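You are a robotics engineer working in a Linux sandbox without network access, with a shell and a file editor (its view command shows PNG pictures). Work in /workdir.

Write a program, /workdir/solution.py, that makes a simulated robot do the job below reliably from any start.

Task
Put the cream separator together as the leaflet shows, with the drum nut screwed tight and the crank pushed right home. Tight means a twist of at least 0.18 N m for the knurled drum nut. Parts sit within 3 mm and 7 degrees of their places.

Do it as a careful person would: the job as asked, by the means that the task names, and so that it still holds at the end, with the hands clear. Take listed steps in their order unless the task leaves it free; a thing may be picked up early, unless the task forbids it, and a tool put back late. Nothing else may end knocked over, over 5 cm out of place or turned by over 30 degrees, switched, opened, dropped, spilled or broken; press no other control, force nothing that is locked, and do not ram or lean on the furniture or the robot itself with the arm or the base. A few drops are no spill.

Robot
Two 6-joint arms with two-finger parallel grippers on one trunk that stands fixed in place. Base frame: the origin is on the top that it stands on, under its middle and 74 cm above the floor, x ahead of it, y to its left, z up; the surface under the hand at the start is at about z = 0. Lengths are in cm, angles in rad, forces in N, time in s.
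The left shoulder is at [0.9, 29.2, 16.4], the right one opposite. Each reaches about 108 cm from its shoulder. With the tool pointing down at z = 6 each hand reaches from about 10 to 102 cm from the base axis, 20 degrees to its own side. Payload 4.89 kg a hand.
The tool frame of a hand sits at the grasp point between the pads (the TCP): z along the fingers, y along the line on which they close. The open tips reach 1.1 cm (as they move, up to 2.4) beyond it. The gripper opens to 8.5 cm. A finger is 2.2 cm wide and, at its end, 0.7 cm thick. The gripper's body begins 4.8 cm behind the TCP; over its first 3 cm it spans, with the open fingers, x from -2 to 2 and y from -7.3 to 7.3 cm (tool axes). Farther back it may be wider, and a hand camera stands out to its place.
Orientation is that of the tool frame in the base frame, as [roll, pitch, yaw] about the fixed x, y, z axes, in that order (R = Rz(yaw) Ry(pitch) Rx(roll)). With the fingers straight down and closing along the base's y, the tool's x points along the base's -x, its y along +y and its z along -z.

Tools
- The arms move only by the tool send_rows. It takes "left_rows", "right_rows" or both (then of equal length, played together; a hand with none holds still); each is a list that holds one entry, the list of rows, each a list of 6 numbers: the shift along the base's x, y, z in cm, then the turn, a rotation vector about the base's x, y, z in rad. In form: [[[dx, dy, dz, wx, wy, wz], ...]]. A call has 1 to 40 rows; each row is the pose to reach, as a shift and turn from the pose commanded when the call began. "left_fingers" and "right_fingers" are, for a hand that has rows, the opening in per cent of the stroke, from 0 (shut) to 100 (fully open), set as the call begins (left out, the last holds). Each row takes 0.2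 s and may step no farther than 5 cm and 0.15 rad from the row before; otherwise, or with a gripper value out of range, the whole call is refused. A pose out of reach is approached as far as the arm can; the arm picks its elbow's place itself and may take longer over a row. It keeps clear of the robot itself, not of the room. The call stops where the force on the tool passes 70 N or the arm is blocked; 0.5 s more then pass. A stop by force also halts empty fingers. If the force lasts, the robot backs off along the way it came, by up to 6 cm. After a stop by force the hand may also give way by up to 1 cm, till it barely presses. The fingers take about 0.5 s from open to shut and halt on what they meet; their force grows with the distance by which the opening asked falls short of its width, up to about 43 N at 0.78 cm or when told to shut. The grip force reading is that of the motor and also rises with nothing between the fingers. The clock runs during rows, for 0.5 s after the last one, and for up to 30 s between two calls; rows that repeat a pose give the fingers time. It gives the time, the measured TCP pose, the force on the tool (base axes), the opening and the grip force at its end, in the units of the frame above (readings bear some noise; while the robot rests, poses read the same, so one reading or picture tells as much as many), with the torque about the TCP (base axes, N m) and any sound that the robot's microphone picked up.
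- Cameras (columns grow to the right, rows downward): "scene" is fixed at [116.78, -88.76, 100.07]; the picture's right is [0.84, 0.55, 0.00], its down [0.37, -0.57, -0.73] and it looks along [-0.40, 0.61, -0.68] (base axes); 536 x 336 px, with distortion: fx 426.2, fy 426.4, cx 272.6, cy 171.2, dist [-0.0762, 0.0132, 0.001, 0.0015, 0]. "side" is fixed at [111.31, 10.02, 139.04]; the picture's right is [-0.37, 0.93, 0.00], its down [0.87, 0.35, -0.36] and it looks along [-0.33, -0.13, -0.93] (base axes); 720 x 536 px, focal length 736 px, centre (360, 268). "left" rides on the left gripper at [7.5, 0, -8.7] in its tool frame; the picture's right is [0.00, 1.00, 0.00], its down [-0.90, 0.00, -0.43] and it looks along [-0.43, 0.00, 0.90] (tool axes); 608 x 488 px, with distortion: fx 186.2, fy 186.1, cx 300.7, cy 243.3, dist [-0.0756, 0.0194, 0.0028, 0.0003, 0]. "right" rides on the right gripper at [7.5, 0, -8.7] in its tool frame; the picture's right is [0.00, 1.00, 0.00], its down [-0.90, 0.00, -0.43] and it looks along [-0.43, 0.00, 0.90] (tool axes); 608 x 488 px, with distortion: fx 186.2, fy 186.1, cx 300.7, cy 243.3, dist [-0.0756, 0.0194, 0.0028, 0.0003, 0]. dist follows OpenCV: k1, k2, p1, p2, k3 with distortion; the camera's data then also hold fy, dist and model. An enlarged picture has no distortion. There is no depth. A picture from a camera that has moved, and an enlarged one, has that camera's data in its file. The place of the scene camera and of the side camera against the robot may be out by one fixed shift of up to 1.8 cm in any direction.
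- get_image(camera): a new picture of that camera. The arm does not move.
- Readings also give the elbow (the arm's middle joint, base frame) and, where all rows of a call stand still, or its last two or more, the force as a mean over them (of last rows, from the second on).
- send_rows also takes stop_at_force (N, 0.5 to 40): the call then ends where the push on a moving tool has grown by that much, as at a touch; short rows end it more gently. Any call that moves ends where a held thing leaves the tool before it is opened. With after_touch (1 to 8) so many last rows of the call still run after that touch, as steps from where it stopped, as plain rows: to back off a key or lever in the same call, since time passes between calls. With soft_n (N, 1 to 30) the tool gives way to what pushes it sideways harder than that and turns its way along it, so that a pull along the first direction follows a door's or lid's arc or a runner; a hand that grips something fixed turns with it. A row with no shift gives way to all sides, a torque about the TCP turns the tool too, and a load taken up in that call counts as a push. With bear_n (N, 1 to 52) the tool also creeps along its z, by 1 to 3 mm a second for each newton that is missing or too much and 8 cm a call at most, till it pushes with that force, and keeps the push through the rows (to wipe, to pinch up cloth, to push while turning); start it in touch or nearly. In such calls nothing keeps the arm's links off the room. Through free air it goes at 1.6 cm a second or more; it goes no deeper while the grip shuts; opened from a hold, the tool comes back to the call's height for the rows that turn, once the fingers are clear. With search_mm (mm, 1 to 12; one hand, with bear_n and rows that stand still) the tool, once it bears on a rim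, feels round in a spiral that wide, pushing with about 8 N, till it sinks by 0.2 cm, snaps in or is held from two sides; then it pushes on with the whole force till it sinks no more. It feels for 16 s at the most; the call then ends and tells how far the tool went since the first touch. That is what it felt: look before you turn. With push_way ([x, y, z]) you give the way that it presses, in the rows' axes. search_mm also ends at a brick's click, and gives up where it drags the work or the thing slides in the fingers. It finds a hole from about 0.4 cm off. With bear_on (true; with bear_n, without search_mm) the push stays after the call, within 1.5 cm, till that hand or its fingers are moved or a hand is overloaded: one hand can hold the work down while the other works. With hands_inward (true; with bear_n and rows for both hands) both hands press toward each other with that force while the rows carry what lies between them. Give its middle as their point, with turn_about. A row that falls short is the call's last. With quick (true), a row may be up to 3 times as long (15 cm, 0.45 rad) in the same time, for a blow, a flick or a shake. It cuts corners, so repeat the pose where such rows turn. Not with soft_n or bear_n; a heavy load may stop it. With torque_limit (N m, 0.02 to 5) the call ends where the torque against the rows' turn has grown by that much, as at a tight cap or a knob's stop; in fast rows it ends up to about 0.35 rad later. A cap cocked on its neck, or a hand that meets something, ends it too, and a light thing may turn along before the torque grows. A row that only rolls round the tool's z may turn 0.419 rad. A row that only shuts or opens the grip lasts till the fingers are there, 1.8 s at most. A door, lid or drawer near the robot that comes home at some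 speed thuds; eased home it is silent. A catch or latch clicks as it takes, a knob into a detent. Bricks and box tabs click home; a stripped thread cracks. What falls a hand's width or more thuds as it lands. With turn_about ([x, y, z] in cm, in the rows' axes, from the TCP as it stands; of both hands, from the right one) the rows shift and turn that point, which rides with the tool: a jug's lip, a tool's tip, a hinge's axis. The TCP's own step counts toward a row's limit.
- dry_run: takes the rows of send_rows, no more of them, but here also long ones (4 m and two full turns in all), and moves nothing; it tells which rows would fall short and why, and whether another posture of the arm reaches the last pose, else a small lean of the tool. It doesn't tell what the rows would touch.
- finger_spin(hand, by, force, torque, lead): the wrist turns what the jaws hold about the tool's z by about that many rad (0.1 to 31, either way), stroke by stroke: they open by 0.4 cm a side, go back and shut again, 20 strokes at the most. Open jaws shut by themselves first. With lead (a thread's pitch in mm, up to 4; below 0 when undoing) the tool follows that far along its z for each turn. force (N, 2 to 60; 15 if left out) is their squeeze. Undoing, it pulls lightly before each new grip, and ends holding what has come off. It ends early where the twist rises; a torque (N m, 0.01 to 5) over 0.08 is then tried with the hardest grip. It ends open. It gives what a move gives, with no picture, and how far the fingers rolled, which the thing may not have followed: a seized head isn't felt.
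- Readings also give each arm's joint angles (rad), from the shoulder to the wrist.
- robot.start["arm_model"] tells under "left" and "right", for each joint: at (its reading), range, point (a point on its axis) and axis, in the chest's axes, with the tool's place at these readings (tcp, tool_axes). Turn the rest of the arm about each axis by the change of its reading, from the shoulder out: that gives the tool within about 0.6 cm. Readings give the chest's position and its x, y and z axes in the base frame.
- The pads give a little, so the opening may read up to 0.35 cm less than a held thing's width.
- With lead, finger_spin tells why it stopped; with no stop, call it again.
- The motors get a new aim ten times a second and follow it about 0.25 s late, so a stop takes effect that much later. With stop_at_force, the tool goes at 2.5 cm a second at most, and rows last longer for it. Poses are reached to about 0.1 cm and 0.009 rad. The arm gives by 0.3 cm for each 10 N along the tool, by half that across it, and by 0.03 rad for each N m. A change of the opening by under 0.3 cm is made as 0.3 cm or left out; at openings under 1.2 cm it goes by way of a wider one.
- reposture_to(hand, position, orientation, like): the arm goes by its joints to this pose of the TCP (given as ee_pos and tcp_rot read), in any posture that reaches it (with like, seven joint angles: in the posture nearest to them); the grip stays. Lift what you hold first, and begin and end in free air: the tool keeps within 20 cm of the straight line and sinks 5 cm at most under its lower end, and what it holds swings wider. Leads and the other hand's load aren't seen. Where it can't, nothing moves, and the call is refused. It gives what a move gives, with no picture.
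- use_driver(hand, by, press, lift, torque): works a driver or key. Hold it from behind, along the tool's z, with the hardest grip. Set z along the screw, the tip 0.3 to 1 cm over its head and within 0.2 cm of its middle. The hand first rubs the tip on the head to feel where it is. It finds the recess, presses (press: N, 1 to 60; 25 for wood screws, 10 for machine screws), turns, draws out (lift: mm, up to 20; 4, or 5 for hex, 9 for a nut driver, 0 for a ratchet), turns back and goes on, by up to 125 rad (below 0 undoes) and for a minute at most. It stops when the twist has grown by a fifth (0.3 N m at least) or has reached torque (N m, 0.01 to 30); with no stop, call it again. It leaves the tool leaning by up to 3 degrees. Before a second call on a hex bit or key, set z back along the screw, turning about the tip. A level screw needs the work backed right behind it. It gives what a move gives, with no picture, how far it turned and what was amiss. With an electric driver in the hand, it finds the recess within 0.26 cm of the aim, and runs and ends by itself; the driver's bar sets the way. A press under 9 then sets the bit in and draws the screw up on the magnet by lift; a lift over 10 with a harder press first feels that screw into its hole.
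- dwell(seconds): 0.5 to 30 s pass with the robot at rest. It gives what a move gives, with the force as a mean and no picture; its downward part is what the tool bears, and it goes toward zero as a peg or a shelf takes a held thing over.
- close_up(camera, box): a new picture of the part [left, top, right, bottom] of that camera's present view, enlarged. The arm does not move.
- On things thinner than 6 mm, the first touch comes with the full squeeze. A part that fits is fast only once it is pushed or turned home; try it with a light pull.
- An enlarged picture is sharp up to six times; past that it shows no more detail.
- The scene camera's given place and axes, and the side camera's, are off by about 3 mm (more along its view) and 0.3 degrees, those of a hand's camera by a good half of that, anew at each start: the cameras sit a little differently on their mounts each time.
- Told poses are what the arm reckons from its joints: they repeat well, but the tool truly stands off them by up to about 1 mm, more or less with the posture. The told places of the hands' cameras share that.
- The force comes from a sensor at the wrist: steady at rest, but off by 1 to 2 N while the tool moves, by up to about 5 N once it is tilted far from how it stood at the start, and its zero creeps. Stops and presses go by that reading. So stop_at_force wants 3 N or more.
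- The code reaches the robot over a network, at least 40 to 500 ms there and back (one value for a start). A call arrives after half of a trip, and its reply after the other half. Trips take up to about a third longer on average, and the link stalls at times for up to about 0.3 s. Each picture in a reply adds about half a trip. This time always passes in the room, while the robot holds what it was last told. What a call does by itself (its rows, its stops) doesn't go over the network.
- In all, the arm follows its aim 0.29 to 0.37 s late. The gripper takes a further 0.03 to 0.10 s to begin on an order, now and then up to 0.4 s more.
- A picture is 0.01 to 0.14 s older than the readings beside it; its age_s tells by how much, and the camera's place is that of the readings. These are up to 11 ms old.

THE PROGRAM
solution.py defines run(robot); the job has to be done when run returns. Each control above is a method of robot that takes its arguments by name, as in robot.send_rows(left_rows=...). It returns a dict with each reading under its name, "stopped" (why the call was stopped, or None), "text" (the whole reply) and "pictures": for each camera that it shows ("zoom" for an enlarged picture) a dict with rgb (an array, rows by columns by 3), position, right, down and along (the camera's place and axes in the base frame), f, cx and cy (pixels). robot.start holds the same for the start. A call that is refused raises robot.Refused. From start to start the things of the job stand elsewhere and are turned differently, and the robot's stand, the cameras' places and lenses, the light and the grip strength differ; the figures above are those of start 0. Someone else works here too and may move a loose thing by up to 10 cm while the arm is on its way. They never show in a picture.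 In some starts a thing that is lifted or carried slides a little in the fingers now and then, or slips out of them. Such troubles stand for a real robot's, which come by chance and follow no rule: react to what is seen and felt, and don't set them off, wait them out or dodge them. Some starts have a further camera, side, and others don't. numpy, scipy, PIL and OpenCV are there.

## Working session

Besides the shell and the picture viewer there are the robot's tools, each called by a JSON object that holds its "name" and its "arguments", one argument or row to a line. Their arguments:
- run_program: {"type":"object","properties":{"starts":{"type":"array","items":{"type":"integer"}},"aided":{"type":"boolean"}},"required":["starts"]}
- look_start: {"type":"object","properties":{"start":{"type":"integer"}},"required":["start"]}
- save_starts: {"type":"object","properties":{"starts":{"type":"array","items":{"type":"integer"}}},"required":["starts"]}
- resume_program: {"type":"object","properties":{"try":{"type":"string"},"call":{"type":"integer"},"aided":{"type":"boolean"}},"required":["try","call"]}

Start 0 reads:
clock: 0.0
left_ee_pos: [55.58, 8.11, 33.14]
left_tcp_rot: [3.142, 0.002, -3.14]
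left_contact_force: [0.0, 0.0, 0.0]
left_torque: [0.0, 0.0, 0.0]
left_gripper_width: 8.5
left_finger_force: 0.1
left_joint angles: [0.375, 0.222, 0.0, 1.363, 1.587, 1.571, 0.375]
left_elbow: [14.4, 37.89, 57.91]
right_ee_pos: [48.87, -39.5, 36.78]
right_tcp_rot: [-3.14, 0.0, -3.141]
right_contact_force: [0.0, 0.0, 0.0]
right_torque: [0.0, 0.0, 0.0]
right_gripper_width: 8.5
right_finger_force: 0.2
right_joint angles: [-0.258, -0.197, 0.0, 1.693, 1.497, 1.573, -0.258]
right_elbow: [-1.79, -39.19, 58.11]
chest position: [0.01, -0.01, 16.41]
chest axes: [[1.0, 0.0004, 0.0], [-0.0004, 1.0, 0.0], [0.0, 0.0, 1.0]]
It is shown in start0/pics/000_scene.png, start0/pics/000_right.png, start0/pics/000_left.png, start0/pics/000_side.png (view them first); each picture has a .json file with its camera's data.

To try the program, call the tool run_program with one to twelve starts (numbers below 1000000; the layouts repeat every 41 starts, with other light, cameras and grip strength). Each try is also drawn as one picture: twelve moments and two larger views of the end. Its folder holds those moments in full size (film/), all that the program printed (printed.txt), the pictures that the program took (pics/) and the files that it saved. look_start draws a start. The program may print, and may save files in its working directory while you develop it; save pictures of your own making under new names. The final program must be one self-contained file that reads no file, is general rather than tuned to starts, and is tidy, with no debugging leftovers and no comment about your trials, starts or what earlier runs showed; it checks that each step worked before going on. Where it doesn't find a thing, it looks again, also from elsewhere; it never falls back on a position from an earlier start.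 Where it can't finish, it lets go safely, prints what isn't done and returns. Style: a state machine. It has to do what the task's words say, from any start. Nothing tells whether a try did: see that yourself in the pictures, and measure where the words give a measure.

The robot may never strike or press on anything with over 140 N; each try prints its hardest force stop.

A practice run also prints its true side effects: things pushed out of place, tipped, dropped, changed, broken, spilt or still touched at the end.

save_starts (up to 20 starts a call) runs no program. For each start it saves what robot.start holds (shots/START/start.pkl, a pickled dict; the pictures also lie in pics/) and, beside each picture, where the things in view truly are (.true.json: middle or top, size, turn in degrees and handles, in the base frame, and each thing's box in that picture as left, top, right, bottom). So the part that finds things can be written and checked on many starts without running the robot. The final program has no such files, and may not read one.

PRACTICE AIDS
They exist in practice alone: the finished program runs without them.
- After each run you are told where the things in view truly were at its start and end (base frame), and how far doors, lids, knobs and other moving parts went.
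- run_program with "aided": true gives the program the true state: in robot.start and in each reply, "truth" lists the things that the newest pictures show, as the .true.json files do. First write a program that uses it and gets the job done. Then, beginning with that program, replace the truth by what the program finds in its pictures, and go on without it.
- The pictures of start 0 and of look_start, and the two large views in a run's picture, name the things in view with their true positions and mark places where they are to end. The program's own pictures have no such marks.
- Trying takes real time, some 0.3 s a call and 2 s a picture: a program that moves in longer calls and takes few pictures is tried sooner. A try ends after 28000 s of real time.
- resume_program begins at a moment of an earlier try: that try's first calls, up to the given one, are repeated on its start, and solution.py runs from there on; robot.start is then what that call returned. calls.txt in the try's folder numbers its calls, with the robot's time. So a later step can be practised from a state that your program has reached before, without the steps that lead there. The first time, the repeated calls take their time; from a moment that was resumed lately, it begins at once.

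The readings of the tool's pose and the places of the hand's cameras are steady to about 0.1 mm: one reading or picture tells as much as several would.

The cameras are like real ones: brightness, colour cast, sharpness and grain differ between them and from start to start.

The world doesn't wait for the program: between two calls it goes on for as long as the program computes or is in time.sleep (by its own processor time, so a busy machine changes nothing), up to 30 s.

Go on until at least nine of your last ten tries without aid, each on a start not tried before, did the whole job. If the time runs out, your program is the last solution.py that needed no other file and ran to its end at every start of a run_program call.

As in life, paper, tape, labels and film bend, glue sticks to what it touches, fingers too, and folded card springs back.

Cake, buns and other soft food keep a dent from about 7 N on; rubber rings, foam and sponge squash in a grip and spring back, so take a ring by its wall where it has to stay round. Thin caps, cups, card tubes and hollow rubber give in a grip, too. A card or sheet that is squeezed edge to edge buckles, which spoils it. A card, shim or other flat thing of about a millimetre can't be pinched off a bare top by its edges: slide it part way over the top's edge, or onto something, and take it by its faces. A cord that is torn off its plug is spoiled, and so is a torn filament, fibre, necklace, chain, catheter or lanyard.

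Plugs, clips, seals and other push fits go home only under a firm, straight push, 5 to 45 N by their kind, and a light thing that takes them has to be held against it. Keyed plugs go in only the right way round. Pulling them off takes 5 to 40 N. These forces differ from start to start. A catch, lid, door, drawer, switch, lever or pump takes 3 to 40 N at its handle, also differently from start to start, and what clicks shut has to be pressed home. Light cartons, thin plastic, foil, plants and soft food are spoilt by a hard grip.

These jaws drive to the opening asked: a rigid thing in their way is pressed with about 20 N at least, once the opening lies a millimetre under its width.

```bash
cd /workdir; ls -laR . | head -60; for f in start0/pics/*.json; do echo $f; cat $f; echo; done; nproc; free -g; python3 -c "import cv2, scipy, numpy; print(cv2.__version__, scipy.__version__, numpy.__version__)"
```

```text
.:
total 16
drwxr-xr-x  4 agent agent 4096 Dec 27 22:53 .
drwxr-xr-x 22 root  root  4096 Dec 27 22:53 ..
drwxr-xr-x  2 agent agent 4096 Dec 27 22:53 pics
drwxr-xr-x  3 agent agent 4096 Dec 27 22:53 start0

./pics:
total 8
drwxr-xr-x 2 agent agent 4096 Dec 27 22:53 .
drwxr-xr-x 4 agent agent 4096 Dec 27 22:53 ..

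./start0:
total 12
drwxr-xr-x 3 agent agent 4096 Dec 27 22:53 .
drwxr-xr-x 4 agent agent 4096 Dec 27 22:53 ..
drwxr-xr-x 2 agent agent 4096 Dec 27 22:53 pics

./start0/pics:
total 1788
drwxr-xr-x 2 agent agent   4096 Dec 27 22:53 .
drwxr-xr-x 3 agent agent   4096 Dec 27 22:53 ..
-rw-r--r-- 1 agent agent    266 Jan  1  1970 000_left.json
-rw-r--r-- 1 agent agent 412042 Jan  1  1970 000_left.png
-rw-r--r-- 1 agent agent    270 Jan  1  1970 000_right.json
-rw-r--r-- 1 agent agent 471013 Jan  1  1970 000_right.png
-rw-r--r-- 1 agent agent    273 Jan  1  1970 000_scene.json
-rw-r--r-- 1 agent agent 318601 Jan  1  1970 000_scene.png
-rw-r--r-- 1 agent agent    196 Jan  1  1970 000_side.json
-rw-r--r-- 1 agent agent 601438 Jan  1  1970 000_side.png
start0/pics/000_left.json
{"position": [48.1, 8.12, 41.91], "right": [-0.0005, 1.0, 0.0007], "down": [0.901, 0.0002, 0.4338], "along": [0.4338, 0.0009, -0.901], "f": 186.2, "cx": 300.7, "cy": 243.3, "fy": 186.1, "dist": [-0.0756, 0.0194, 0.0028, 0.0003, 0], "model": "radial", "age_s": 0.038}
start0/pics/000_right.json
{"position": [41.29, -39.56, 45.54], "right": [0.0001, 1.0, -0.0008], "down": [0.9015, 0.0002, 0.433], "along": [0.433, -0.0007, -0.9015], "f": 186.2, "cx": 300.7, "cy": 243.3, "fy": 186.1, "dist": [-0.0756, 0.0194, 0.0028, 0.0003, 0], "model": "radial", "age_s": 0.038}
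start0/pics/000_scene.json
{"position": [116.78, -88.76, 100.07], "right": [0.8381, 0.5455, 0.0], "down": [0.3713, -0.5705, -0.7326], "along": [-0.3996, 0.614, -0.6806], "f": 426.2, "cx": 272.6, "cy": 171.2, "fy": 426.4, "dist": [-0.0762, 0.0132, 0.001, 0.0015, 0], "model": "radial", "age_s": 0.095}
start0/pics/000_side.json
{"position": [111.31, 10.02, 139.04], "right": [-0.3704, 0.9289, 0.0], "down": [0.8681, 0.3461, -0.3557], "along": [-0.3304, -0.1317, -0.9346], "f": 736.3, "cx": 360.0, "cy": 268.0, "age_s": 0.11}
2
               total        used        free      shared  buff/cache   available
Mem:               3           0           3           0           0           3
Swap:              0           0           0
4.12.0 1.16.1 2.3.5
```

View /workdir/start0/pics/000_scene.png

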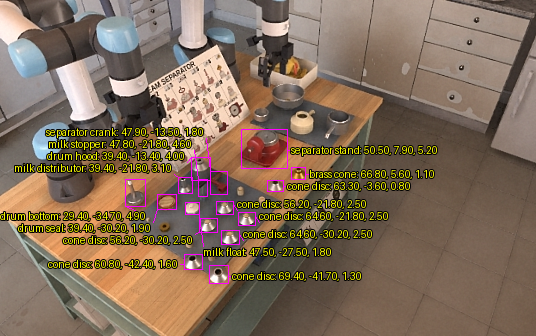

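View /workdir/start0/pics/000_side.png

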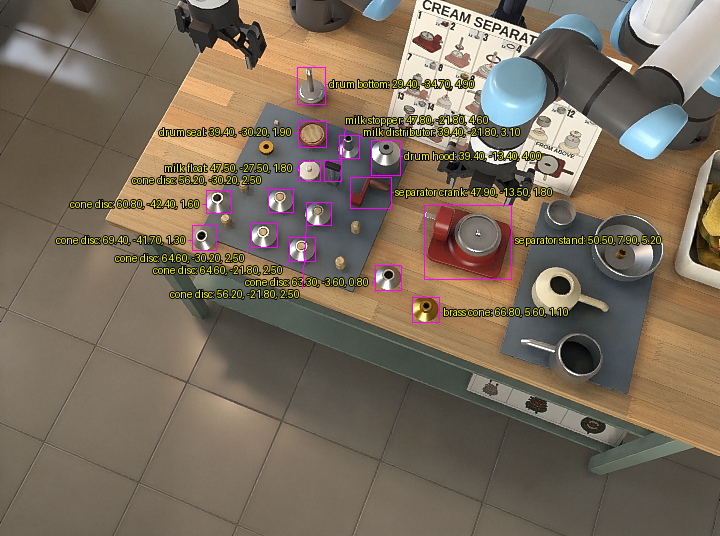

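View /workdir/start0/pics/000_left.png

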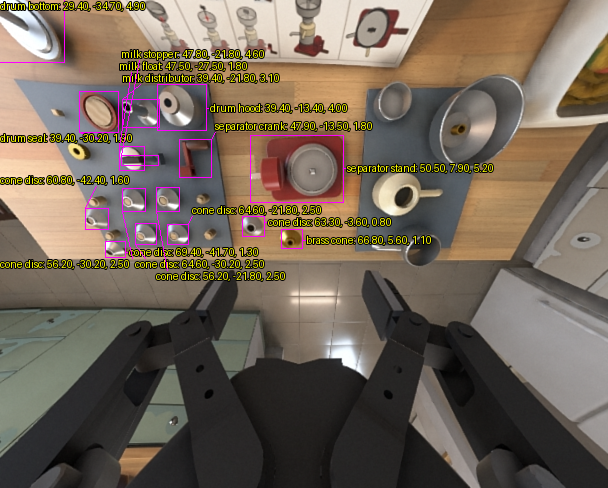

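View /workdir/start0/pics/000_right.png

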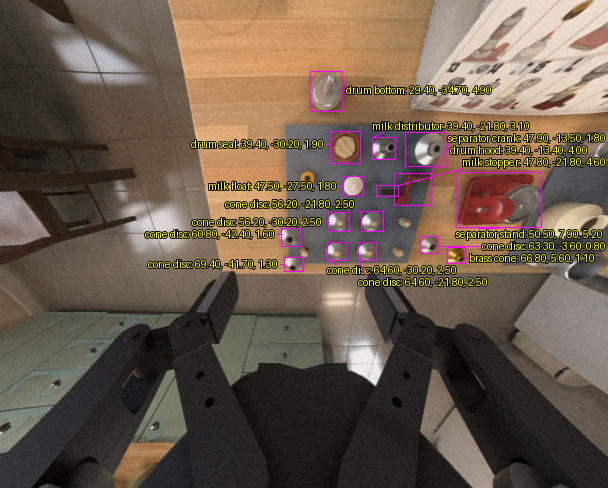

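{"name": "save_starts", "arguments": {
  "starts": [0,1,2,3,4,5,6,7,8,9,10,11,12,13,14,15,16,17,18,19]
}}

```text
shots/0: start.pkl, pics/000_scene.true.json, pics/000_right.true.json, pics/000_left.true.json, pics/000_side.true.json
shots/1: start.pkl, pics/000_scene.true.json, pics/000_right.true.json, pics/000_left.true.json, pics/000_side.true.json
shots/2: start.pkl, pics/000_scene.true.json, pics/000_right.true.json, pics/000_left.true.json, pics/000_side.true.json
shots/3: start.pkl, pics/000_scene.true.json, pics/000_right.true.json, pics/000_left.true.json, pics/000_side.true.json
shots/4: start.pkl, pics/000_scene.true.json, pics/000_right.true.json, pics/000_left.true.json, pics/000_side.true.json
shots/5: start.pkl, pics/000_scene.true.json, pics/000_right.true.json, pics/000_left.true.json, pics/000_side.true.json
shots/6: start.pkl, pics/000_scene.true.json, pics/000_right.true.json, pics/000_left.true.json, pics/000_side.true.json
shots/7: start.pkl, pics/000_scene.true.json, pics/000_right.true.json, pics/000_left.true.json, pics/000_side.true.json
shots/8: start.pkl, pics/000_scene.true.json, pics/000_right.true.json, pics/000_left.true.json, pics/000_side.true.json
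shots/9: start.pkl, pics/000_scene.true.json, pics/000_right.true.json, pics/000_left.true.json, pics/000_side.true.json
shots/10: start.pkl, pics/000_scene.true.json, pics/000_right.true.json, pics/000_left.true.json, pics/000_side.true.json
shots/11: start.pkl, pics/000_scene.true.json, pics/000_right.true.json, pics/000_left.true.json, pics/000_side.true.json
shots/12: start.pkl, pics/000_scene.true.json, pics/000_right.true.json, pics/000_left.true.json, pics/000_side.true.json
shots/13: start.pkl, pics/000_scene.true.json, pics/000_right.true.json, pics/000_left.true.json, pics/000_side.true.json
shots/14: start.pkl, pics/000_scene.true.json, pics/000_right.true.json, pics/000_left.true.json, pics/000_side.true.json
shots/15: start.pkl, pics/000_scene.true.json, pics/000_right.true.json, pics/000_left.true.json, pics/000_side.true.json
shots/16: start.pkl, pics/000_scene.true.json, pics/000_right.true.json, pics/000_left.true.json, pics/000_side.true.json
shots/17: start.pkl, pics/000_scene.true.json, pics/000_right.true.json, pics/000_left.true.json, pics/000_side.true.json
shots/18: start.pkl, pics/000_scene.true.json, pics/000_right.true.json, pics/000_left.true.json, pics/000_side.true.json
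shots/19: start.pkl, pics/000_scene.true.json, pics/000_right.true.json, pics/000_left.true.json, pics/000_side.true.json
```

{"name": "save_starts", "arguments": {
  "starts": [20,21,22,23,24,25,26,27,28,29,30,31,32,33,34,35,36,37,38,39]
}}

```text
shots/20: start.pkl, pics/000_scene.true.json, pics/000_right.true.json, pics/000_left.true.json, pics/000_side.true.json
shots/21: start.pkl, pics/000_scene.true.json, pics/000_right.true.json, pics/000_left.true.json, pics/000_side.true.json
shots/22: start.pkl, pics/000_scene.true.json, pics/000_right.true.json, pics/000_left.true.json, pics/000_side.true.json
shots/23: start.pkl, pics/000_scene.true.json, pics/000_right.true.json, pics/000_left.true.json, pics/000_side.true.json
shots/24: start.pkl, pics/000_scene.true.json, pics/000_right.true.json, pics/000_left.true.json, pics/000_side.true.json
shots/25: start.pkl, pics/000_scene.true.json, pics/000_right.true.json, pics/000_left.true.json, pics/000_side.true.json
shots/26: start.pkl, pics/000_scene.true.json, pics/000_right.true.json, pics/000_left.true.json, pics/000_side.true.json
shots/27: start.pkl, pics/000_scene.true.json, pics/000_right.true.json, pics/000_left.true.json, pics/000_side.true.json
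shots/28: start.pkl, pics/000_scene.true.json, pics/000_right.true.json, pics/000_left.true.json, pics/000_side.true.json
shots/29: start.pkl, pics/000_scene.true.json, pics/000_right.true.json, pics/000_left.true.json, pics/000_side.true.json
shots/30: start.pkl, pics/000_scene.true.json, pics/000_right.true.json, pics/000_left.true.json, pics/000_side.true.json
shots/31: start.pkl, pics/000_scene.true.json, pics/000_right.true.json, pics/000_left.true.json, pics/000_side.true.json
shots/32: start.pkl, pics/000_scene.true.json, pics/000_right.true.json, pics/000_left.true.json, pics/000_side.true.json
shots/33: start.pkl, pics/000_scene.true.json, pics/000_right.true.json, pics/000_left.true.json, pics/000_side.true.json
shots/34: start.pkl, pics/000_scene.true.json, pics/000_right.true.json, pics/000_left.true.json, pics/000_side.true.json
shots/35: start.pkl, pics/000_scene.true.json, pics/000_right.true.json, pics/000_left.true.json, pics/000_side.true.json
shots/36: start.pkl, pics/000_scene.true.json, pics/000_right.true.json, pics/000_left.true.json, pics/000_side.true.json
shots/37: start.pkl, pics/000_scene.true.json, pics/000_right.true.json, pics/000_left.true.json, pics/000_side.true.json
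shots/38: start.pkl, pics/000_scene.true.json, pics/000_right.true.json, pics/000_left.true.json, pics/000_side.true.json
shots/39: start.pkl, pics/000_scene.true.json, pics/000_right.true.json, pics/000_left.true.json, pics/000_side.true.json
```

```bash
cd /workdir; ls -R shots/0; cat shots/0/pics/000_side.true.json; echo; python3 -c "
import pickle
d=pickle.load(open('shots/0/start.pkl','rb'))
for k,v in d.items():
    if k=='pictures':
        for c,p in v.items(): print(c,{a:(b if a!='rgb' else b.shape) for a,b in p.items()})
    else: print(k,v)
"
```

```text
shots/0:
pics
start.pkl

shots/0/pics:
000_left.json
000_left.png
000_left.true.json
000_right.json
000_right.png
000_right.true.json
000_scene.json
000_scene.png
000_scene.true.json
000_side.json
000_side.png
000_side.true.json
{"time_s": 0.0, "things": [{"name": "separator stand", "centre": [50.5, 7.9, 5.2], "size": [17.6, 12.4, 10.3], "yaw": -86.0, "tilt": 0, "foot_top_z": [0.0, 10.3], "box": [424, 205, 511, 279]}, {"name": "drum bottom", "centre": [29.4, -34.7, 4.9], "size": [6.2, 6.0, 9.8], "yaw": 5.0, "tilt": 0, "foot_top_z": [0.0, 9.8], "box": [297, 67, 325, 104]}, {"name": "drum seal", "centre": [39.4, -30.2, 1.9], "size": [6.1, 6.1, 0.4], "yaw": 90.0, "tilt": 0, "foot_top_z": [1.7, 2.1], "box": [298, 121, 326, 147]}, {"name": "milk distributor", "centre": [39.4, -21.8, 3.1], "size": [4.3, 4.3, 4.6], "yaw": 90.0, "tilt": 0, "foot_top_z": [0.8, 5.4], "box": [339, 135, 359, 158]}, {"name": "cone disc", "centre": [69.4, -41.7, 1.3], "size": [5.2, 5.2, 1.6], "yaw": -25.0, "tilt": 12, "foot_top_z": [0.0, 2.6], "box": [192, 225, 216, 250]}, {"name": "cone disc", "centre": [64.6, -30.2, 2.5], "size": [5.2, 5.2, 1.6], "yaw": 90.0, "tilt": 0, "foot_top_z": [1.7, 3.3], "box": [251, 223, 277, 247]}, {"name": "cone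 disc", "centre": [64.6, -21.8, 2.5], "size": [5.2, 5.2, 1.6], "yaw": 90.0, "tilt": 0, "foot_top_z": [1.7, 3.3], "box": [289, 237, 315, 261]}, {"name": "cone disc", "centre": [63.3, -3.6, 0.8], "size": [5.2, 5.2, 1.6], "yaw": 178.0, "tilt": 0, "foot_top_z": [0.0, 1.6], "box": [375, 265, 401, 290]}, {"name": "cone disc", "centre": [60.8, -42.4, 1.6], "size": [5.2, 5.2, 1.6], "yaw": 70.0, "tilt": 0, "foot_top_z": [0.8, 2.4], "box": [206, 190, 231, 213]}, {"name": "cone disc", "centre": [56.2, -30.2, 2.5], "size": [5.2, 5.2, 1.6], "yaw": 90.0, "tilt": 0, "foot_top_z": [1.7, 3.3], "box": [268, 189, 293, 212]}, {"name": "cone disc", "centre": [56.2, -21.8, 2.5], "size": [5.2, 5.2, 1.6], "yaw": 90.0, "tilt": 0, "foot_top_z": [1.7, 3.3], "box": [306, 202, 331, 225]}, {"name": "brass cone", "centre": [66.8, 5.6, 1.1], "size": [5.2, 5.2, 2.2], "yaw": 143.0, "tilt": 0, "foot_top_z": [0.0, 2.2], "box": [412, 297, 439, 322]}, {"name": "drum hood", "centre": [39.4, -13.4, 4.0], "size": [6.0, 6.0, 6.3], "yaw": 90.0, "tilt": 0, "foot_top_z": [0.8, 7.1], "box": [371, 140, 400, 175]}, {"name": "milk float", "centre": [47.5, -27.5, 1.8], "size": [4.4, 4.3, 2.0], "yaw": -82.0, "tilt": 0, "foot_top_z": [0.8, 2.8], "box": [299, 161, 320, 181]}, {"name": "milk stopper", "centre": [47.8, -21.8, 4.6], "size": [3.4, 1.2, 7.5], "yaw": 90.0, "tilt": 0, "foot_top_z": [0.8, 8.3], "box": [324, 160, 341, 181]}, {"name": "separator crank", "centre": [47.9, -13.5, 1.8], "size": [6.6, 2.0, 7.0], "yaw": 90.0, "tilt": 90, "foot_top_z": [0.8, 2.8], "box": [350, 177, 391, 208]}]}
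stopped None
text clock: 0.0
left_ee_pos: [55.58, 8.11, 33.14]
left_tcp_rot: [3.142, 0.002, -3.14]
left_contact_force: [0.0, 0.0, 0.0]
left_torque: [0.0, 0.0, 0.0]
left_gripper_width: 8.5
left_finger_force: 0.1
left_joint angles: [0.375, 0.222, 0.0, 1.363, 1.587, 1.571, 0.375]
left_elbow: [14.4, 37.89, 57.91]
right_ee_pos: [48.87, -39.5, 36.78]
right_tcp_rot: [-3.14, 0.0, -3.141]
right_contact_force: [0.0, 0.0, 0.0]
right_torque: [0.0, 0.0, 0.0]
right_gripper_width: 8.5
right_finger_force: 0.2
right_joint angles: [-0.258, -0.197, 0.0, 1.693, 1.497, 1.573, -0.258]
right_elbow: [-1.79, -39.19, 58.11]
chest position: [0.01, -0.01, 16.41]
chest axes: [[1.0, 0.0004, 0.0], [-0.0004, 1.0, 0.0], [0.0, 0.0, 1.0]]
clock 0.0
left_ee_pos [55.58, 8.11, 33.14]
left_tcp_rot [3.142, 0.002, -3.14]
left_contact_force [0.0, 0.0, 0.0]
left_torque [0.0, 0.0, 0.0]
left_gripper_width 8.5
left_finger_force 0.1
left_joint angles [0.375, 0.222, 0.0, 1.363, 1.587, 1.571, 0.375]
left_elbow [14.4, 37.89, 57.91]
right_ee_pos [48.87, -39.5, 36.78]
right_tcp_rot [-3.14, 0.0, -3.141]
right_contact_force [0.0, 0.0, 0.0]
right_torque [0.0, 0.0, 0.0]
right_gripper_width 8.5
right_finger_force 0.2
right_joint angles [-0.258, -0.197, 0.0, 1.693, 1.497, 1.573, -0.258]
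right_elbow [-1.79, -39.19, 58.11]
chest position [0.01, -0.01, 16.41]
chest axes [[1.0, 0.0004, 0.0], [-0.0004, 1.0, 0.0], [0.0, 0.0, 1.0]]
scene {'position': array([116.78, -88.76, 100.07]), 'right': array([0.8381, 0.5455, 0.    ]), 'down': array([ 0.3713, -0.5705, -0.7326]), 'along': array([-0.3996,  0.614 , -0.6806]), 'f': 426.2, 'cx': 272.6, 'cy': 171.2, 'fy': 426.4, 'dist': array([-0.0762,  0.0132,  0.001 ,  0.0015,  0.    ]), 'model': 'radial', 'age_s': 0.095, 'rgb': (336, 536, 3)}
right {'position': array([ 41.29, -39.56,  45.54]), 'right': array([ 1.e-04,  1.e+00, -8.e-04]), 'down': array([9.015e-01, 2.000e-04, 4.330e-01]), 'along': array([ 4.330e-01, -7.000e-04, -9.015e-01]), 'f': 186.2, 'cx': 300.7, 'cy': 243.3, 'fy': 186.1, 'dist': array([-0.0756,  0.0194,  0.0028,  0.0003,  0.    ]), 'model': 'radial', 'age_s': 0.038, 'rgb': (488, 608, 3)}
left {'position': array([48.1 ,  8.12, 41.91]), 'right': array([-5.e-04,  1.e+00,  7.e-04]), 'down': array([9.010e-01, 2.000e-04, 4.338e-01]), 'along': array([ 4.338e-01,  9.000e-04, -9.010e-01]), 'f': 186.2, 'cx': 300.7, 'cy': 243.3, 'fy': 186.1, 'dist': array([-0.0756,  0.0194,  0.0028,  0.0003,  0.    ]), 'model': 'radial', 'age_s': 0.038, 'rgb': (488, 608, 3)}
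side {'position': array([111.31,  10.02, 139.04]), 'right': array([-0.3704,  0.9289,  0.    ]), 'down': array([ 0.8681,  0.3461, -0.3557]), 'along': array([-0.3304, -0.1317, -0.9346]), 'f': 736.3, 'cx': 360.0, 'cy': 268.0, 'age_s': 0.11, 'rgb': (536, 720, 3)}
arm_model {'left': {'at': [0.37525, 0.22078, 0.0, 1.36345, 1.58581, 1.57097, 0.37594], 'range': [[-2.96706, 2.96706], [-1.65806, 1.95477], [0.0, 0.0], [0.03491, 2.86234], [-1.15192, 4.76475], [-2.96706, 2.96706], [-3.05433, 3.05433]], 'point': [[6.0, 42.0, 0.0], [0.94, 29.16, 0.0], [0.94, 29.16, 0.0], [14.4, 37.94, 41.47], [50.87, 23.57, 40.94], [46.22, 11.75, 40.94], [55.54, 8.08, 30.96]], 'axis': [[0.0, 0.0, -1.0], [0.3665, 0.9304, 0.0], [0.0, 0.0, 0.0], [0.3665, 0.9304, 0.0], [-0.3665, -0.9304, 0.0], [0.9304, -0.3665, 0.0016], [-0.0016, 0.0005, 1.0]], 'slides': [False, False, False, False, False, False, False], 'tcp': [55.56, 8.08, 16.76], 'tool_axes': [[-1.0, -0.0007, -0.0016], [-0.0007, 1.0, -0.0005], [0.0016, -0.0005, -1.0]]}, 'right': {'at': [-0.25831, -0.19687, 0.0, 1.69349, 1.49784, 1.57289, -0.25883], 'range': [[-2.96706, 2.96706], [-1.65806, 1.95477], [0.0, 0.0], [0.03491, 2.86234], [-1.15192, 4.76475], [-2.96706, 2.96706], [-3.05433, 3.05433]], 'point': [[6.0, -42.0, 0.0], [9.53, -28.66, 0.0], [9.53, -28.66, 0.0], [-1.86, -39.2, 41.68], [35.94, -49.19, 44.58], [39.18, -36.91, 44.58], [48.86, -39.49, 34.59]], 'axis': [[0.0, 0.0, 1.0], [0.2555, 0.9668, 0.0], [0.0, 0.0, 0.0], [0.2555, 0.9668, 0.0], [-0.2555, -0.9668, 0.0], [-0.9668, 0.2555, -0.0011], [0.0005, -0.0022, -1.0]], 'slides': [False, False, False, False, False, False, False], 'tcp': [48.87, -39.52, 20.39], 'tool_axes': [[-1.0, -0.0005, -0.0005], [-0.0005, 1.0, -0.0022], [0.0005, -0.0022, -1.0]]}}
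```

```bash
cd /workdir; ls; ls shots; python3 -c "
import json,glob
for s in range(0,40):
    seen={}
    for c in ['scene','side','left','right']:
        try: t=json.load(open(f'shots/{s}/pics/000_{c}.true.json'))
        except Exception as e: print(s,c,'none'); continue
        for th in t['things']:
            seen[(th['name'],tuple(th['centre']))]=th
    print(s,len(seen), sorted(set(k[0] for k in seen)) if s<3 else '')
    if s<3:
        for k,th in seen.items(): print('   ',{a:b for a,b in th.items() if a!='box'})
"
```

```text
pics
shots
start0
0
1
10
11
12
13
14
15
16
17
18
19
2
20
21
22
23
24
25
26
27
28
29
3
30
31
32
33
34
35
36
37
38
39
4
5
6
7
8
9
0 16 ['brass cone', 'cone disc', 'drum bottom', 'drum hood', 'drum seal', 'milk distributor', 'milk float', 'milk stopper', 'separator crank', 'separator stand']
    {'name': 'separator stand', 'centre': [50.5, 7.9, 5.2], 'size': [17.6, 12.4, 10.3], 'yaw': -86.0, 'tilt': 0, 'foot_top_z': [0.0, 10.3]}
    {'name': 'drum bottom', 'centre': [29.4, -34.7, 4.9], 'size': [6.2, 6.0, 9.8], 'yaw': 5.0, 'tilt': 0, 'foot_top_z': [0.0, 9.8]}
    {'name': 'drum seal', 'centre': [39.4, -30.2, 1.9], 'size': [6.1, 6.1, 0.4], 'yaw': 90.0, 'tilt': 0, 'foot_top_z': [1.7, 2.1]}
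    {'name': 'milk distributor', 'centre': [39.4, -21.8, 3.1], 'size': [4.3, 4.3, 4.6], 'yaw': 90.0, 'tilt': 0, 'foot_top_z': [0.8, 5.4]}
    {'name': 'cone disc', 'centre': [69.4, -41.7, 1.3], 'size': [5.2, 5.2, 1.6], 'yaw': -25.0, 'tilt': 12, 'foot_top_z': [0.0, 2.6]}
    {'name': 'cone disc', 'centre': [64.6, -30.2, 2.5], 'size': [5.2, 5.2, 1.6], 'yaw': 90.0, 'tilt': 0, 'foot_top_z': [1.7, 3.3]}
    {'name': 'cone disc', 'centre': [64.6, -21.8, 2.5], 'size': [5.2, 5.2, 1.6], 'yaw': 90.0, 'tilt': 0, 'foot_top_z': [1.7, 3.3]}
    {'name': 'cone disc', 'centre': [63.3, -3.6, 0.8], 'size': [5.2, 5.2, 1.6], 'yaw': 178.0, 'tilt': 0, 'foot_top_z': [0.0, 1.6]}
    {'name': 'cone disc', 'centre': [60.8, -42.4, 1.6], 'size': [5.2, 5.2, 1.6], 'yaw': 70.0, 'tilt': 0, 'foot_top_z': [0.8, 2.4]}
    {'name': 'cone disc', 'centre': [56.2, -30.2, 2.5], 'size': [5.2, 5.2, 1.6], 'yaw': 90.0, 'tilt': 0, 'foot_top_z': [1.7, 3.3]}
    {'name': 'cone disc', 'centre': [56.2, -21.8, 2.5], 'size': [5.2, 5.2, 1.6], 'yaw': 90.0, 'tilt': 0, 'foot_top_z': [1.7, 3.3]}
    {'name': 'brass cone', 'centre': [66.8, 5.6, 1.1], 'size': [5.2, 5.2, 2.2], 'yaw': 143.0, 'tilt': 0, 'foot_top_z': [0.0, 2.2]}
    {'name': 'drum hood', 'centre': [39.4, -13.4, 4.0], 'size': [6.0, 6.0, 6.3], 'yaw': 90.0, 'tilt': 0, 'foot_top_z': [0.8, 7.1]}
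    {'name': 'milk float', 'centre': [47.5, -27.5, 1.8], 'size': [4.4, 4.3, 2.0], 'yaw': -82.0, 'tilt': 0, 'foot_top_z': [0.8, 2.8]}
    {'name': 'milk stopper', 'centre': [47.8, -21.8, 4.6], 'size': [3.4, 1.2, 7.5], 'yaw': 90.0, 'tilt': 0, 'foot_top_z': [0.8, 8.3]}
    {'name': 'separator crank', 'centre': [47.9, -13.5, 1.8], 'size': [6.6, 2.0, 7.0], 'yaw': 90.0, 'tilt': 90, 'foot_top_z': [0.8, 2.8]}
1 16 ['brass cone', 'cone disc', 'drum bottom', 'drum hood', 'drum seal', 'milk distributor', 'milk float', 'milk stopper', 'separator crank', 'separator stand']
    {'name': 'separator stand', 'centre': [51.8, 15.2, 5.2], 'size': [17.6, 12.4, 10.3], 'yaw': 11.0, 'tilt': 0, 'foot_top_z': [0.0, 10.3]}
    {'name': 'drum bottom', 'centre': [34.4, -28.6, 5.7], 'size': [6.2, 6.0, 9.8], 'yaw': 90.0, 'tilt': 0, 'foot_top_z': [0.8, 10.6]}
    {'name': 'drum seal', 'centre': [34.4, -20.2, 1.9], 'size': [6.1, 6.1, 0.4], 'yaw': 90.0, 'tilt': 0, 'foot_top_z': [1.7, 2.1]}
    {'name': 'milk distributor', 'centre': [33.6, -13.4, 3.1], 'size': [4.3, 4.3, 4.6], 'yaw': -90.0, 'tilt': 0, 'foot_top_z': [0.8, 5.4]}
    {'name': 'cone disc', 'centre': [58.9, -34.3, 1.3], 'size': [5.2, 5.2, 1.6], 'yaw': 152.0, 'tilt': 12, 'foot_top_z': [-0.2, 2.9]}
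    {'name': 'cone disc', 'centre': [59.6, -20.2, 2.5], 'size': [5.2, 5.2, 1.6], 'yaw': 90.0, 'tilt': 0, 'foot_top_z': [1.7, 3.3]}
    {'name': 'cone disc', 'centre': [59.6, -11.8, 2.5], 'size': [5.2, 5.2, 1.6], 'yaw': 90.0, 'tilt': 0, 'foot_top_z': [1.7, 3.3]}
    {'name': 'cone disc', 'centre': [61.6, 2.7, 1.3], 'size': [5.2, 5.2, 1.6], 'yaw': 76.0, 'tilt': 11, 'foot_top_z': [-0.1, 2.7]}
    {'name': 'cone disc', 'centre': [51.2, -28.6, 2.5], 'size': [5.2, 5.2, 1.6], 'yaw': 90.0, 'tilt': 0, 'foot_top_z': [1.7, 3.3]}
    {'name': 'cone disc', 'centre': [51.2, -20.2, 2.5], 'size': [5.2, 5.2, 1.6], 'yaw': 90.0, 'tilt': 0, 'foot_top_z': [1.7, 3.3]}
    {'name': 'cone disc', 'centre': [51.2, -11.8, 2.5], 'size': [5.2, 5.2, 1.6], 'yaw': 90.0, 'tilt': 0, 'foot_top_z': [1.7, 3.3]}
    {'name': 'brass cone', 'centre': [51.2, -3.4, 2.8], 'size': [5.2, 5.2, 2.2], 'yaw': 90.0, 'tilt': 0, 'foot_top_z': [1.7, 3.9]}
    {'name': 'drum hood', 'centre': [36.3, 13.7, 3.2], 'size': [6.0, 6.0, 6.3], 'yaw': 82.0, 'tilt': 0, 'foot_top_z': [0.0, 6.3]}
    {'name': 'milk float', 'centre': [42.8, -20.2, 1.8], 'size': [4.4, 4.3, 2.0], 'yaw': 90.0, 'tilt': 0, 'foot_top_z': [0.8, 2.8]}
    {'name': 'milk stopper', 'centre': [41.5, -14.5, 1.4], 'size': [3.4, 1.2, 7.5], 'yaw': 63.0, 'tilt': 89, 'foot_top_z': [0.7, 2.0]}
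    {'name': 'separator crank', 'centre': [42.9, -3.5, 1.8], 'size': [6.6, 2.0, 7.0], 'yaw': 90.0, 'tilt': 90, 'foot_top_z': [0.8, 2.8]}
2 16 ['brass cone', 'cone disc', 'drum bottom', 'drum hood', 'drum seal', 'milk distributor', 'milk float', 'milk stopper', 'separator crank', 'separator stand']
    {'name': 'separator stand', 'centre': [59.7, 10.9, 5.2], 'size': [17.6, 12.4, 10.3], 'yaw': 10.0, 'tilt': 0, 'foot_top_z': [0.0, 10.3]}
    {'name': 'drum bottom', 'centre': [44.4, -28.6, 5.7], 'size': [6.2, 6.0, 9.8], 'yaw': 90.0, 'tilt': 0, 'foot_top_z': [0.8, 10.6]}
    {'name': 'drum seal', 'centre': [44.4, -20.2, 1.9], 'size': [6.1, 6.1, 0.4], 'yaw': 90.0, 'tilt': 0, 'foot_top_z': [1.7, 2.1]}
    {'name': 'milk distributor', 'centre': [44.4, -11.8, 3.1], 'size': [4.3, 4.3, 4.6], 'yaw': 90.0, 'tilt': 0, 'foot_top_z': [0.8, 5.4]}
    {'name': 'cone disc', 'centre': [69.6, -28.6, 2.5], 'size': [5.2, 5.2, 1.6], 'yaw': 90.0, 'tilt': 0, 'foot_top_z': [1.7, 3.3]}
    {'name': 'cone disc', 'centre': [69.6, -20.2, 2.5], 'size': [5.2, 5.2, 1.6], 'yaw': 90.0, 'tilt': 0, 'foot_top_z': [1.7, 3.3]}
    {'name': 'cone disc', 'centre': [69.6, -11.8, 2.5], 'size': [5.2, 5.2, 1.6], 'yaw': 90.0, 'tilt': 0, 'foot_top_z': [1.7, 3.3]}
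    {'name': 'cone disc', 'centre': [61.2, -3.5, 2.5], 'size': [5.2, 5.2, 1.6], 'yaw': 105.0, 'tilt': 6, 'foot_top_z': [1.3, 3.6]}
    {'name': 'cone disc', 'centre': [61.2, -28.6, 2.5], 'size': [5.2, 5.2, 1.6], 'yaw': 90.0, 'tilt': 0, 'foot_top_z': [1.7, 3.3]}
    {'name': 'cone disc', 'centre': [61.2, -20.2, 2.5], 'size': [5.2, 5.2, 1.6], 'yaw': 90.0, 'tilt': 0, 'foot_top_z': [1.7, 3.3]}
    {'name': 'cone disc', 'centre': [61.2, -11.8, 2.5], 'size': [5.2, 5.2, 1.6], 'yaw': 90.0, 'tilt': 0, 'foot_top_z': [1.7, 3.3]}
    {'name': 'brass cone', 'centre': [69.1, 23.5, 1.1], 'size': [5.2, 5.2, 2.2], 'yaw': 30.0, 'tilt': 0, 'foot_top_z': [0.0, 2.2]}
    {'name': 'drum hood', 'centre': [44.4, -3.4, 4.0], 'size': [6.0, 6.0, 6.3], 'yaw': 90.0, 'tilt': 0, 'foot_top_z': [0.8, 7.1]}
    {'name': 'milk float', 'centre': [53.7, -19.7, 1.8], 'size': [4.4, 4.3, 2.0], 'yaw': 147.0, 'tilt': 0, 'foot_top_z': [0.8, 2.8]}
    {'name': 'milk stopper', 'centre': [54.6, -13.2, 1.4], 'size': [3.4, 1.2, 7.5], 'yaw': -53.0, 'tilt': 89, 'foot_top_z': [0.7, 2.0]}
    {'name': 'separator crank', 'centre': [52.9, -3.5, 1.8], 'size': [6.6, 2.0, 7.0], 'yaw': 90.0, 'tilt': 90, 'foot_top_z': [0.8, 2.8]}
3 16 
4 16 
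5 16 
6 16 
7 16 
8 16 
9 16 
10 16 
11 16 
12 16 
13 16 
14 16 
15 16 
16 16 
17 16 
18 16 
19 16 
20 16 
21 16 
22 16 
23 16 
24 16 
25 16 
26 16 
27 16 
28 16 
29 16 
30 16 
31 16 
32 16 
33 16 
34 16 
35 16 
36 16 
37 16 
38 16 
39 16 
```

```bash
cd /workdir; python3 -c "
import cv2,numpy as np
for k in range(2):
    ims=[cv2.resize(cv2.imread(f'shots/{s}/pics/000_side.png'),(600,447)) for s in range(k*6,k*6+6)]
    cv2.imwrite(f'pics/m_side{k}.png',np.vstack([np.hstack(ims[:3]),np.hstack(ims[3:])]))
"
```

```text
(no output)
```

View /workdir/pics/m_side0.png

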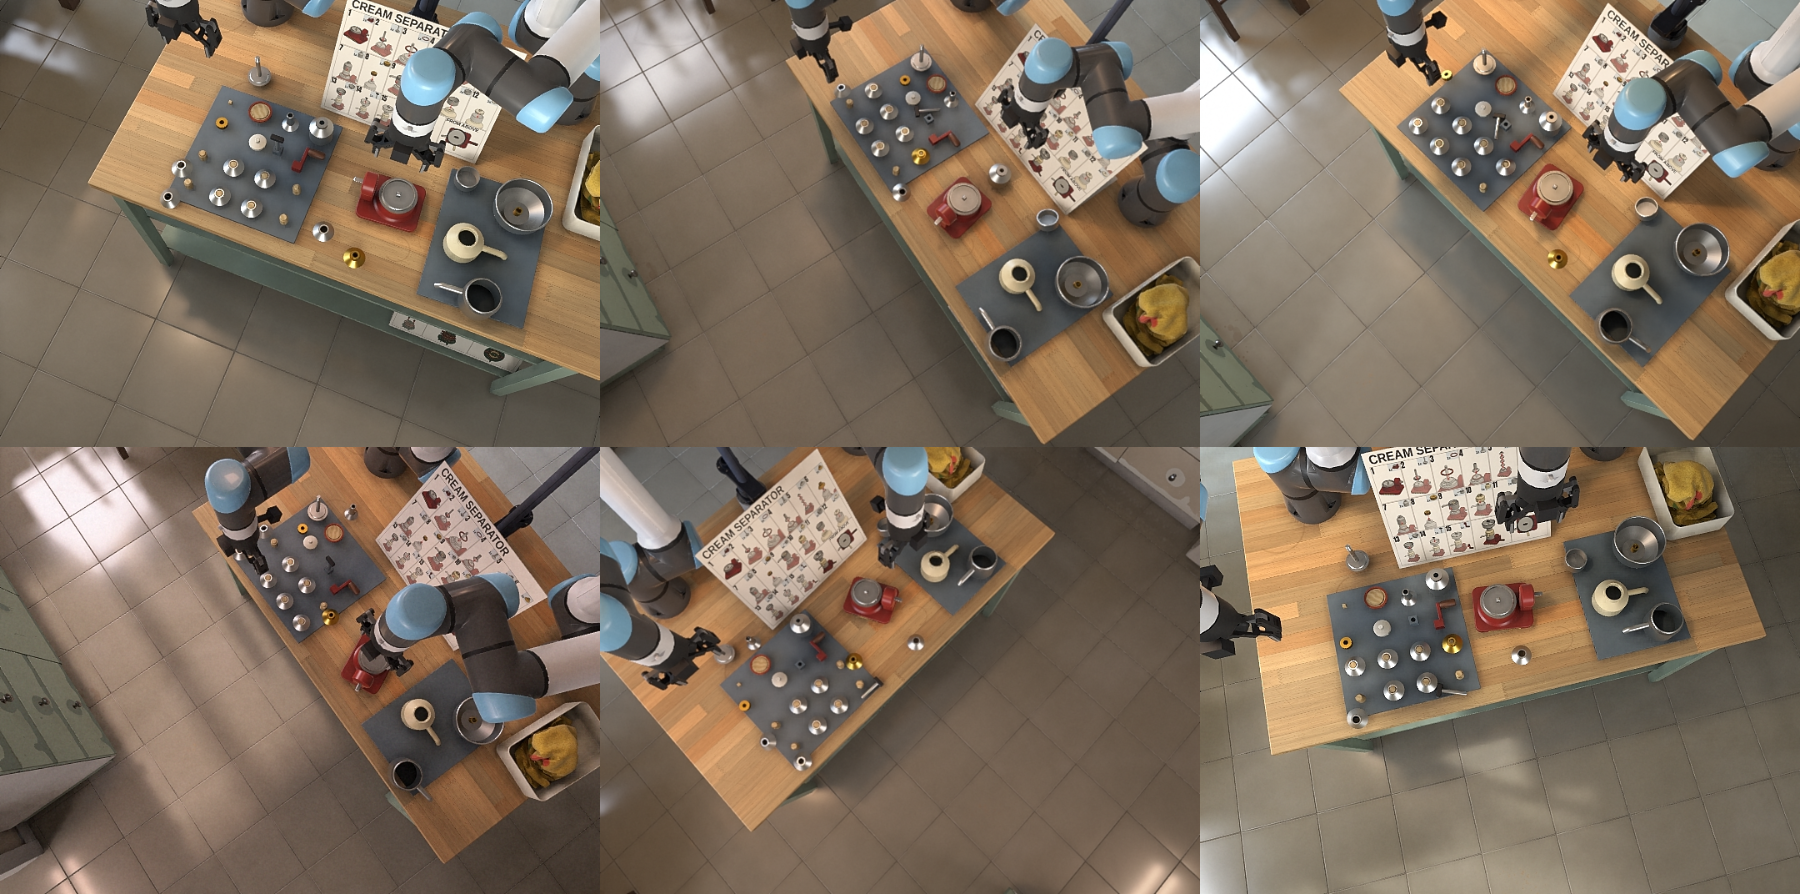

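```bash
cd /workdir; cat > solution.py <<'E'
import numpy as np, pickle
def run(robot):
    print([m for m in dir(robot) if not m.startswith('_')])
    r=robot.close_up(camera='side',box=[380,0,640,200])
    print(r['text'])
    r=robot.close_up(camera='scene',box=[140,35,270,165])
    r=robot.close_up(camera='side',box=[180,60,440,320])
    r=robot.close_up(camera='side',box=[410,180,680,400])
    r=robot.send_rows(left_rows=[[[0,0,0,0,0,0]]])
    print(r['text'], r.keys(), r['pictures'].keys())
    print(r.get('truth'))
E
```

```text
(no output)
```

{"name": "run_program", "arguments": {
  "starts": [0],
  "aided": true
}}

```text
start 0: the program ran to its end; ended at 2 s after 5 calls; force stops 0; side effects: none; picture: runs/003_start0/film.png
truly, at the start (base frame, cm): separator stand middle [50.5, 7.9, 5.2], turned -86.0 degrees; drum bottom middle [29.4, -34.7, 4.9], turned 5.0 degrees; drum seal middle [39.4, -30.2, 1.9], turned 90.0 degrees; milk distributor middle [39.4, -21.8, 3.1], turned 90.0 degrees; cone disc middle [69.4, -41.7, 1.3], turned -25.0 degrees; cone disc middle [64.6, -30.2, 2.5], turned 90.0 degrees; cone disc middle [64.6, -21.8, 2.5], turned 90.0 degrees; cone disc middle [63.3, -3.6, 0.8], turned 178.0 degrees; cone disc middle [60.8, -42.4, 1.6], turned 70.0 degrees; cone disc middle [56.2, -30.2, 2.5], turned 90.0 degrees; cone disc middle [56.2, -21.8, 2.5], turned 90.0 degrees; brass cone middle [66.8, 5.6, 1.1], turned 143.0 degrees; drum hood middle [39.4, -13.4, 4.0], turned 90.0 degrees; milk float middle [47.5, -27.5, 1.8], turned -82.0 degrees; milk stopper middle [47.8, -21.8, 4.6], turned 90.0 degrees; separator crank middle [47.9, -13.5, 1.8], turned 90.0 degrees
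truly, at the end (base frame, cm): separator stand middle [50.5, 7.9, 5.2], turned -86.0 degrees; drum bottom middle [29.4, -34.7, 4.9], turned 5.0 degrees; drum seal middle [39.4, -30.2, 1.9], turned 90.0 degrees; milk distributor middle [39.4, -21.8, 3.1], turned 90.0 degrees; cone disc middle [69.4, -41.7, 1.3], turned -25.0 degrees; cone disc middle [64.6, -30.2, 2.5], turned 90.0 degrees; cone disc middle [64.6, -21.8, 2.5], turned 90.0 degrees; cone disc middle [63.3, -3.6, 0.8], turned 178.0 degrees; cone disc middle [60.8, -42.4, 1.6], turned 70.0 degrees; cone disc middle [56.2, -30.2, 2.5], turned 90.0 degrees; cone disc middle [56.2, -21.8, 2.5], turned 90.0 degrees; brass cone middle [66.8, 5.6, 1.1], turned 143.0 degrees; drum hood middle [39.4, -13.4, 4.0], turned 90.0 degrees; milk float middle [47.5, -27.5, 1.8], turned -82.0 degrees; milk stopper middle [47.8, -21.8, 4.6], turned 90.0 degrees; separator crank middle [47.9, -13.5, 1.8], turned 90.0 degrees
contact_force', 'left_mean force', 'left_torque', 'left_gripper_width', 'left_finger_force', 'left_joint angles', 'left_elbow', 'right_ee_pos', 'right_tcp_rot', 'right_contact_force', 'right_mean force', 'right_torque', 'right_gripper_width', 'right_finger_force', 'right_joint angles', 'right_elbow', "left joints allow a turn about the tool's z of", 'chest position', 'chest axes', 'truth', 'pictures']) dict_keys([])
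[{'name': 'separator stand', 'centre': [50.5, 7.9, 5.2], 'size': [17.6, 12.4, 10.3], 'yaw': -86.0, 'tilt': 0, 'foot_top_z': [0.0, 10.3]}, {'name': 'drum bottom', 'centre': [29.4, -34.7, 4.9], 'size': [6.2, 6.0, 9.8], 'yaw': 5.0, 'tilt': 0, 'foot_top_z': [0.0, 9.8]}, {'name': 'drum seal', 'centre': [39.4, -30.2, 1.9], 'size': [6.1, 6.1, 0.4], 'yaw': 90.0, 'tilt': 0, 'foot_top_z': [1.7, 2.1]}, {'name': 'milk distributor', 'centre': [39.4, -21.8, 3.1], 'size': [4.3, 4.3, 4.6], 'yaw': 90.0, 'tilt': 0, 'foot_top_z': [0.8, 5.4]}, {'name': 'cone disc', 'centre': [69.4, -41.7, 1.3], 'size': [5.2, 5.2, 1.6], 'yaw': -25.0, 'tilt': 12, 'foot_top_z': [0.0, 2.6]}, {'name': 'cone disc', 'centre': [64.6, -30.2, 2.5], 'size': [5.2, 5.2, 1.6], 'yaw': 90.0, 'tilt': 0, 'foot_top_z': [1.7, 3.3]}, {'name': 'cone disc', 'centre': [64.6, -21.8, 2.5], 'size': [5.2, 5.2, 1.6], 'yaw': 90.0, 'tilt': 0, 'foot_top_z': [1.7, 3.3]}, {'name': 'cone disc', 'centre': [63.3, -3.6, 0.8], 'size': [5.2, 5.2, 1.6], 'yaw': 178.0, 'tilt': 0, 'foot_top_z': [0.0, 1.6]}, {'name': 'cone disc', 'centre': [60.8, -42.4, 1.6], 'size': [5.2, 5.2, 1.6], 'yaw': 70.0, 'tilt': 0, 'foot_top_z': [0.8, 2.4]}, {'name': 'cone disc', 'centre': [56.2, -30.2, 2.5], 'size': [5.2, 5.2, 1.6], 'yaw': 90.0, 'tilt': 0, 'foot_top_z': [1.7, 3.3]}, {'name': 'cone disc', 'centre': [56.2, -21.8, 2.5], 'size': [5.2, 5.2, 1.6], 'yaw': 90.0, 'tilt': 0, 'foot_top_z': [1.7, 3.3]}, {'name': 'brass cone', 'centre': [66.8, 5.6, 1.1], 'size': [5.2, 5.2, 2.2], 'yaw': 143.0, 'tilt': 0, 'foot_top_z': [0.0, 2.2]}, {'name': 'drum hood', 'centre': [39.4, -13.4, 4.0], 'size': [6.0, 6.0, 6.3], 'yaw': 90.0, 'tilt': 0, 'foot_top_z': [0.8, 7.1]}, {'name': 'milk float', 'centre': [47.5, -27.5, 1.8], 'size': [4.4, 4.3, 2.0], 'yaw': -82.0, 'tilt': 0, 'foot_top_z':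 [0.8, 2.8]}, {'name': 'milk stopper', 'centre': [47.8, -21.8, 4.6], 'size': [3.4, 1.2, 7.5], 'yaw': 90.0, 'tilt': 0, 'foot_top_z': [0.8, 8.3]}, {'name': 'separator crank', 'centre': [47.9, -13.5, 1.8], 'size': [6.6, 2.0, 7.0], 'yaw': 90.0, 'tilt': 90, 'foot_top_z': [0.8, 2.8]}]
```

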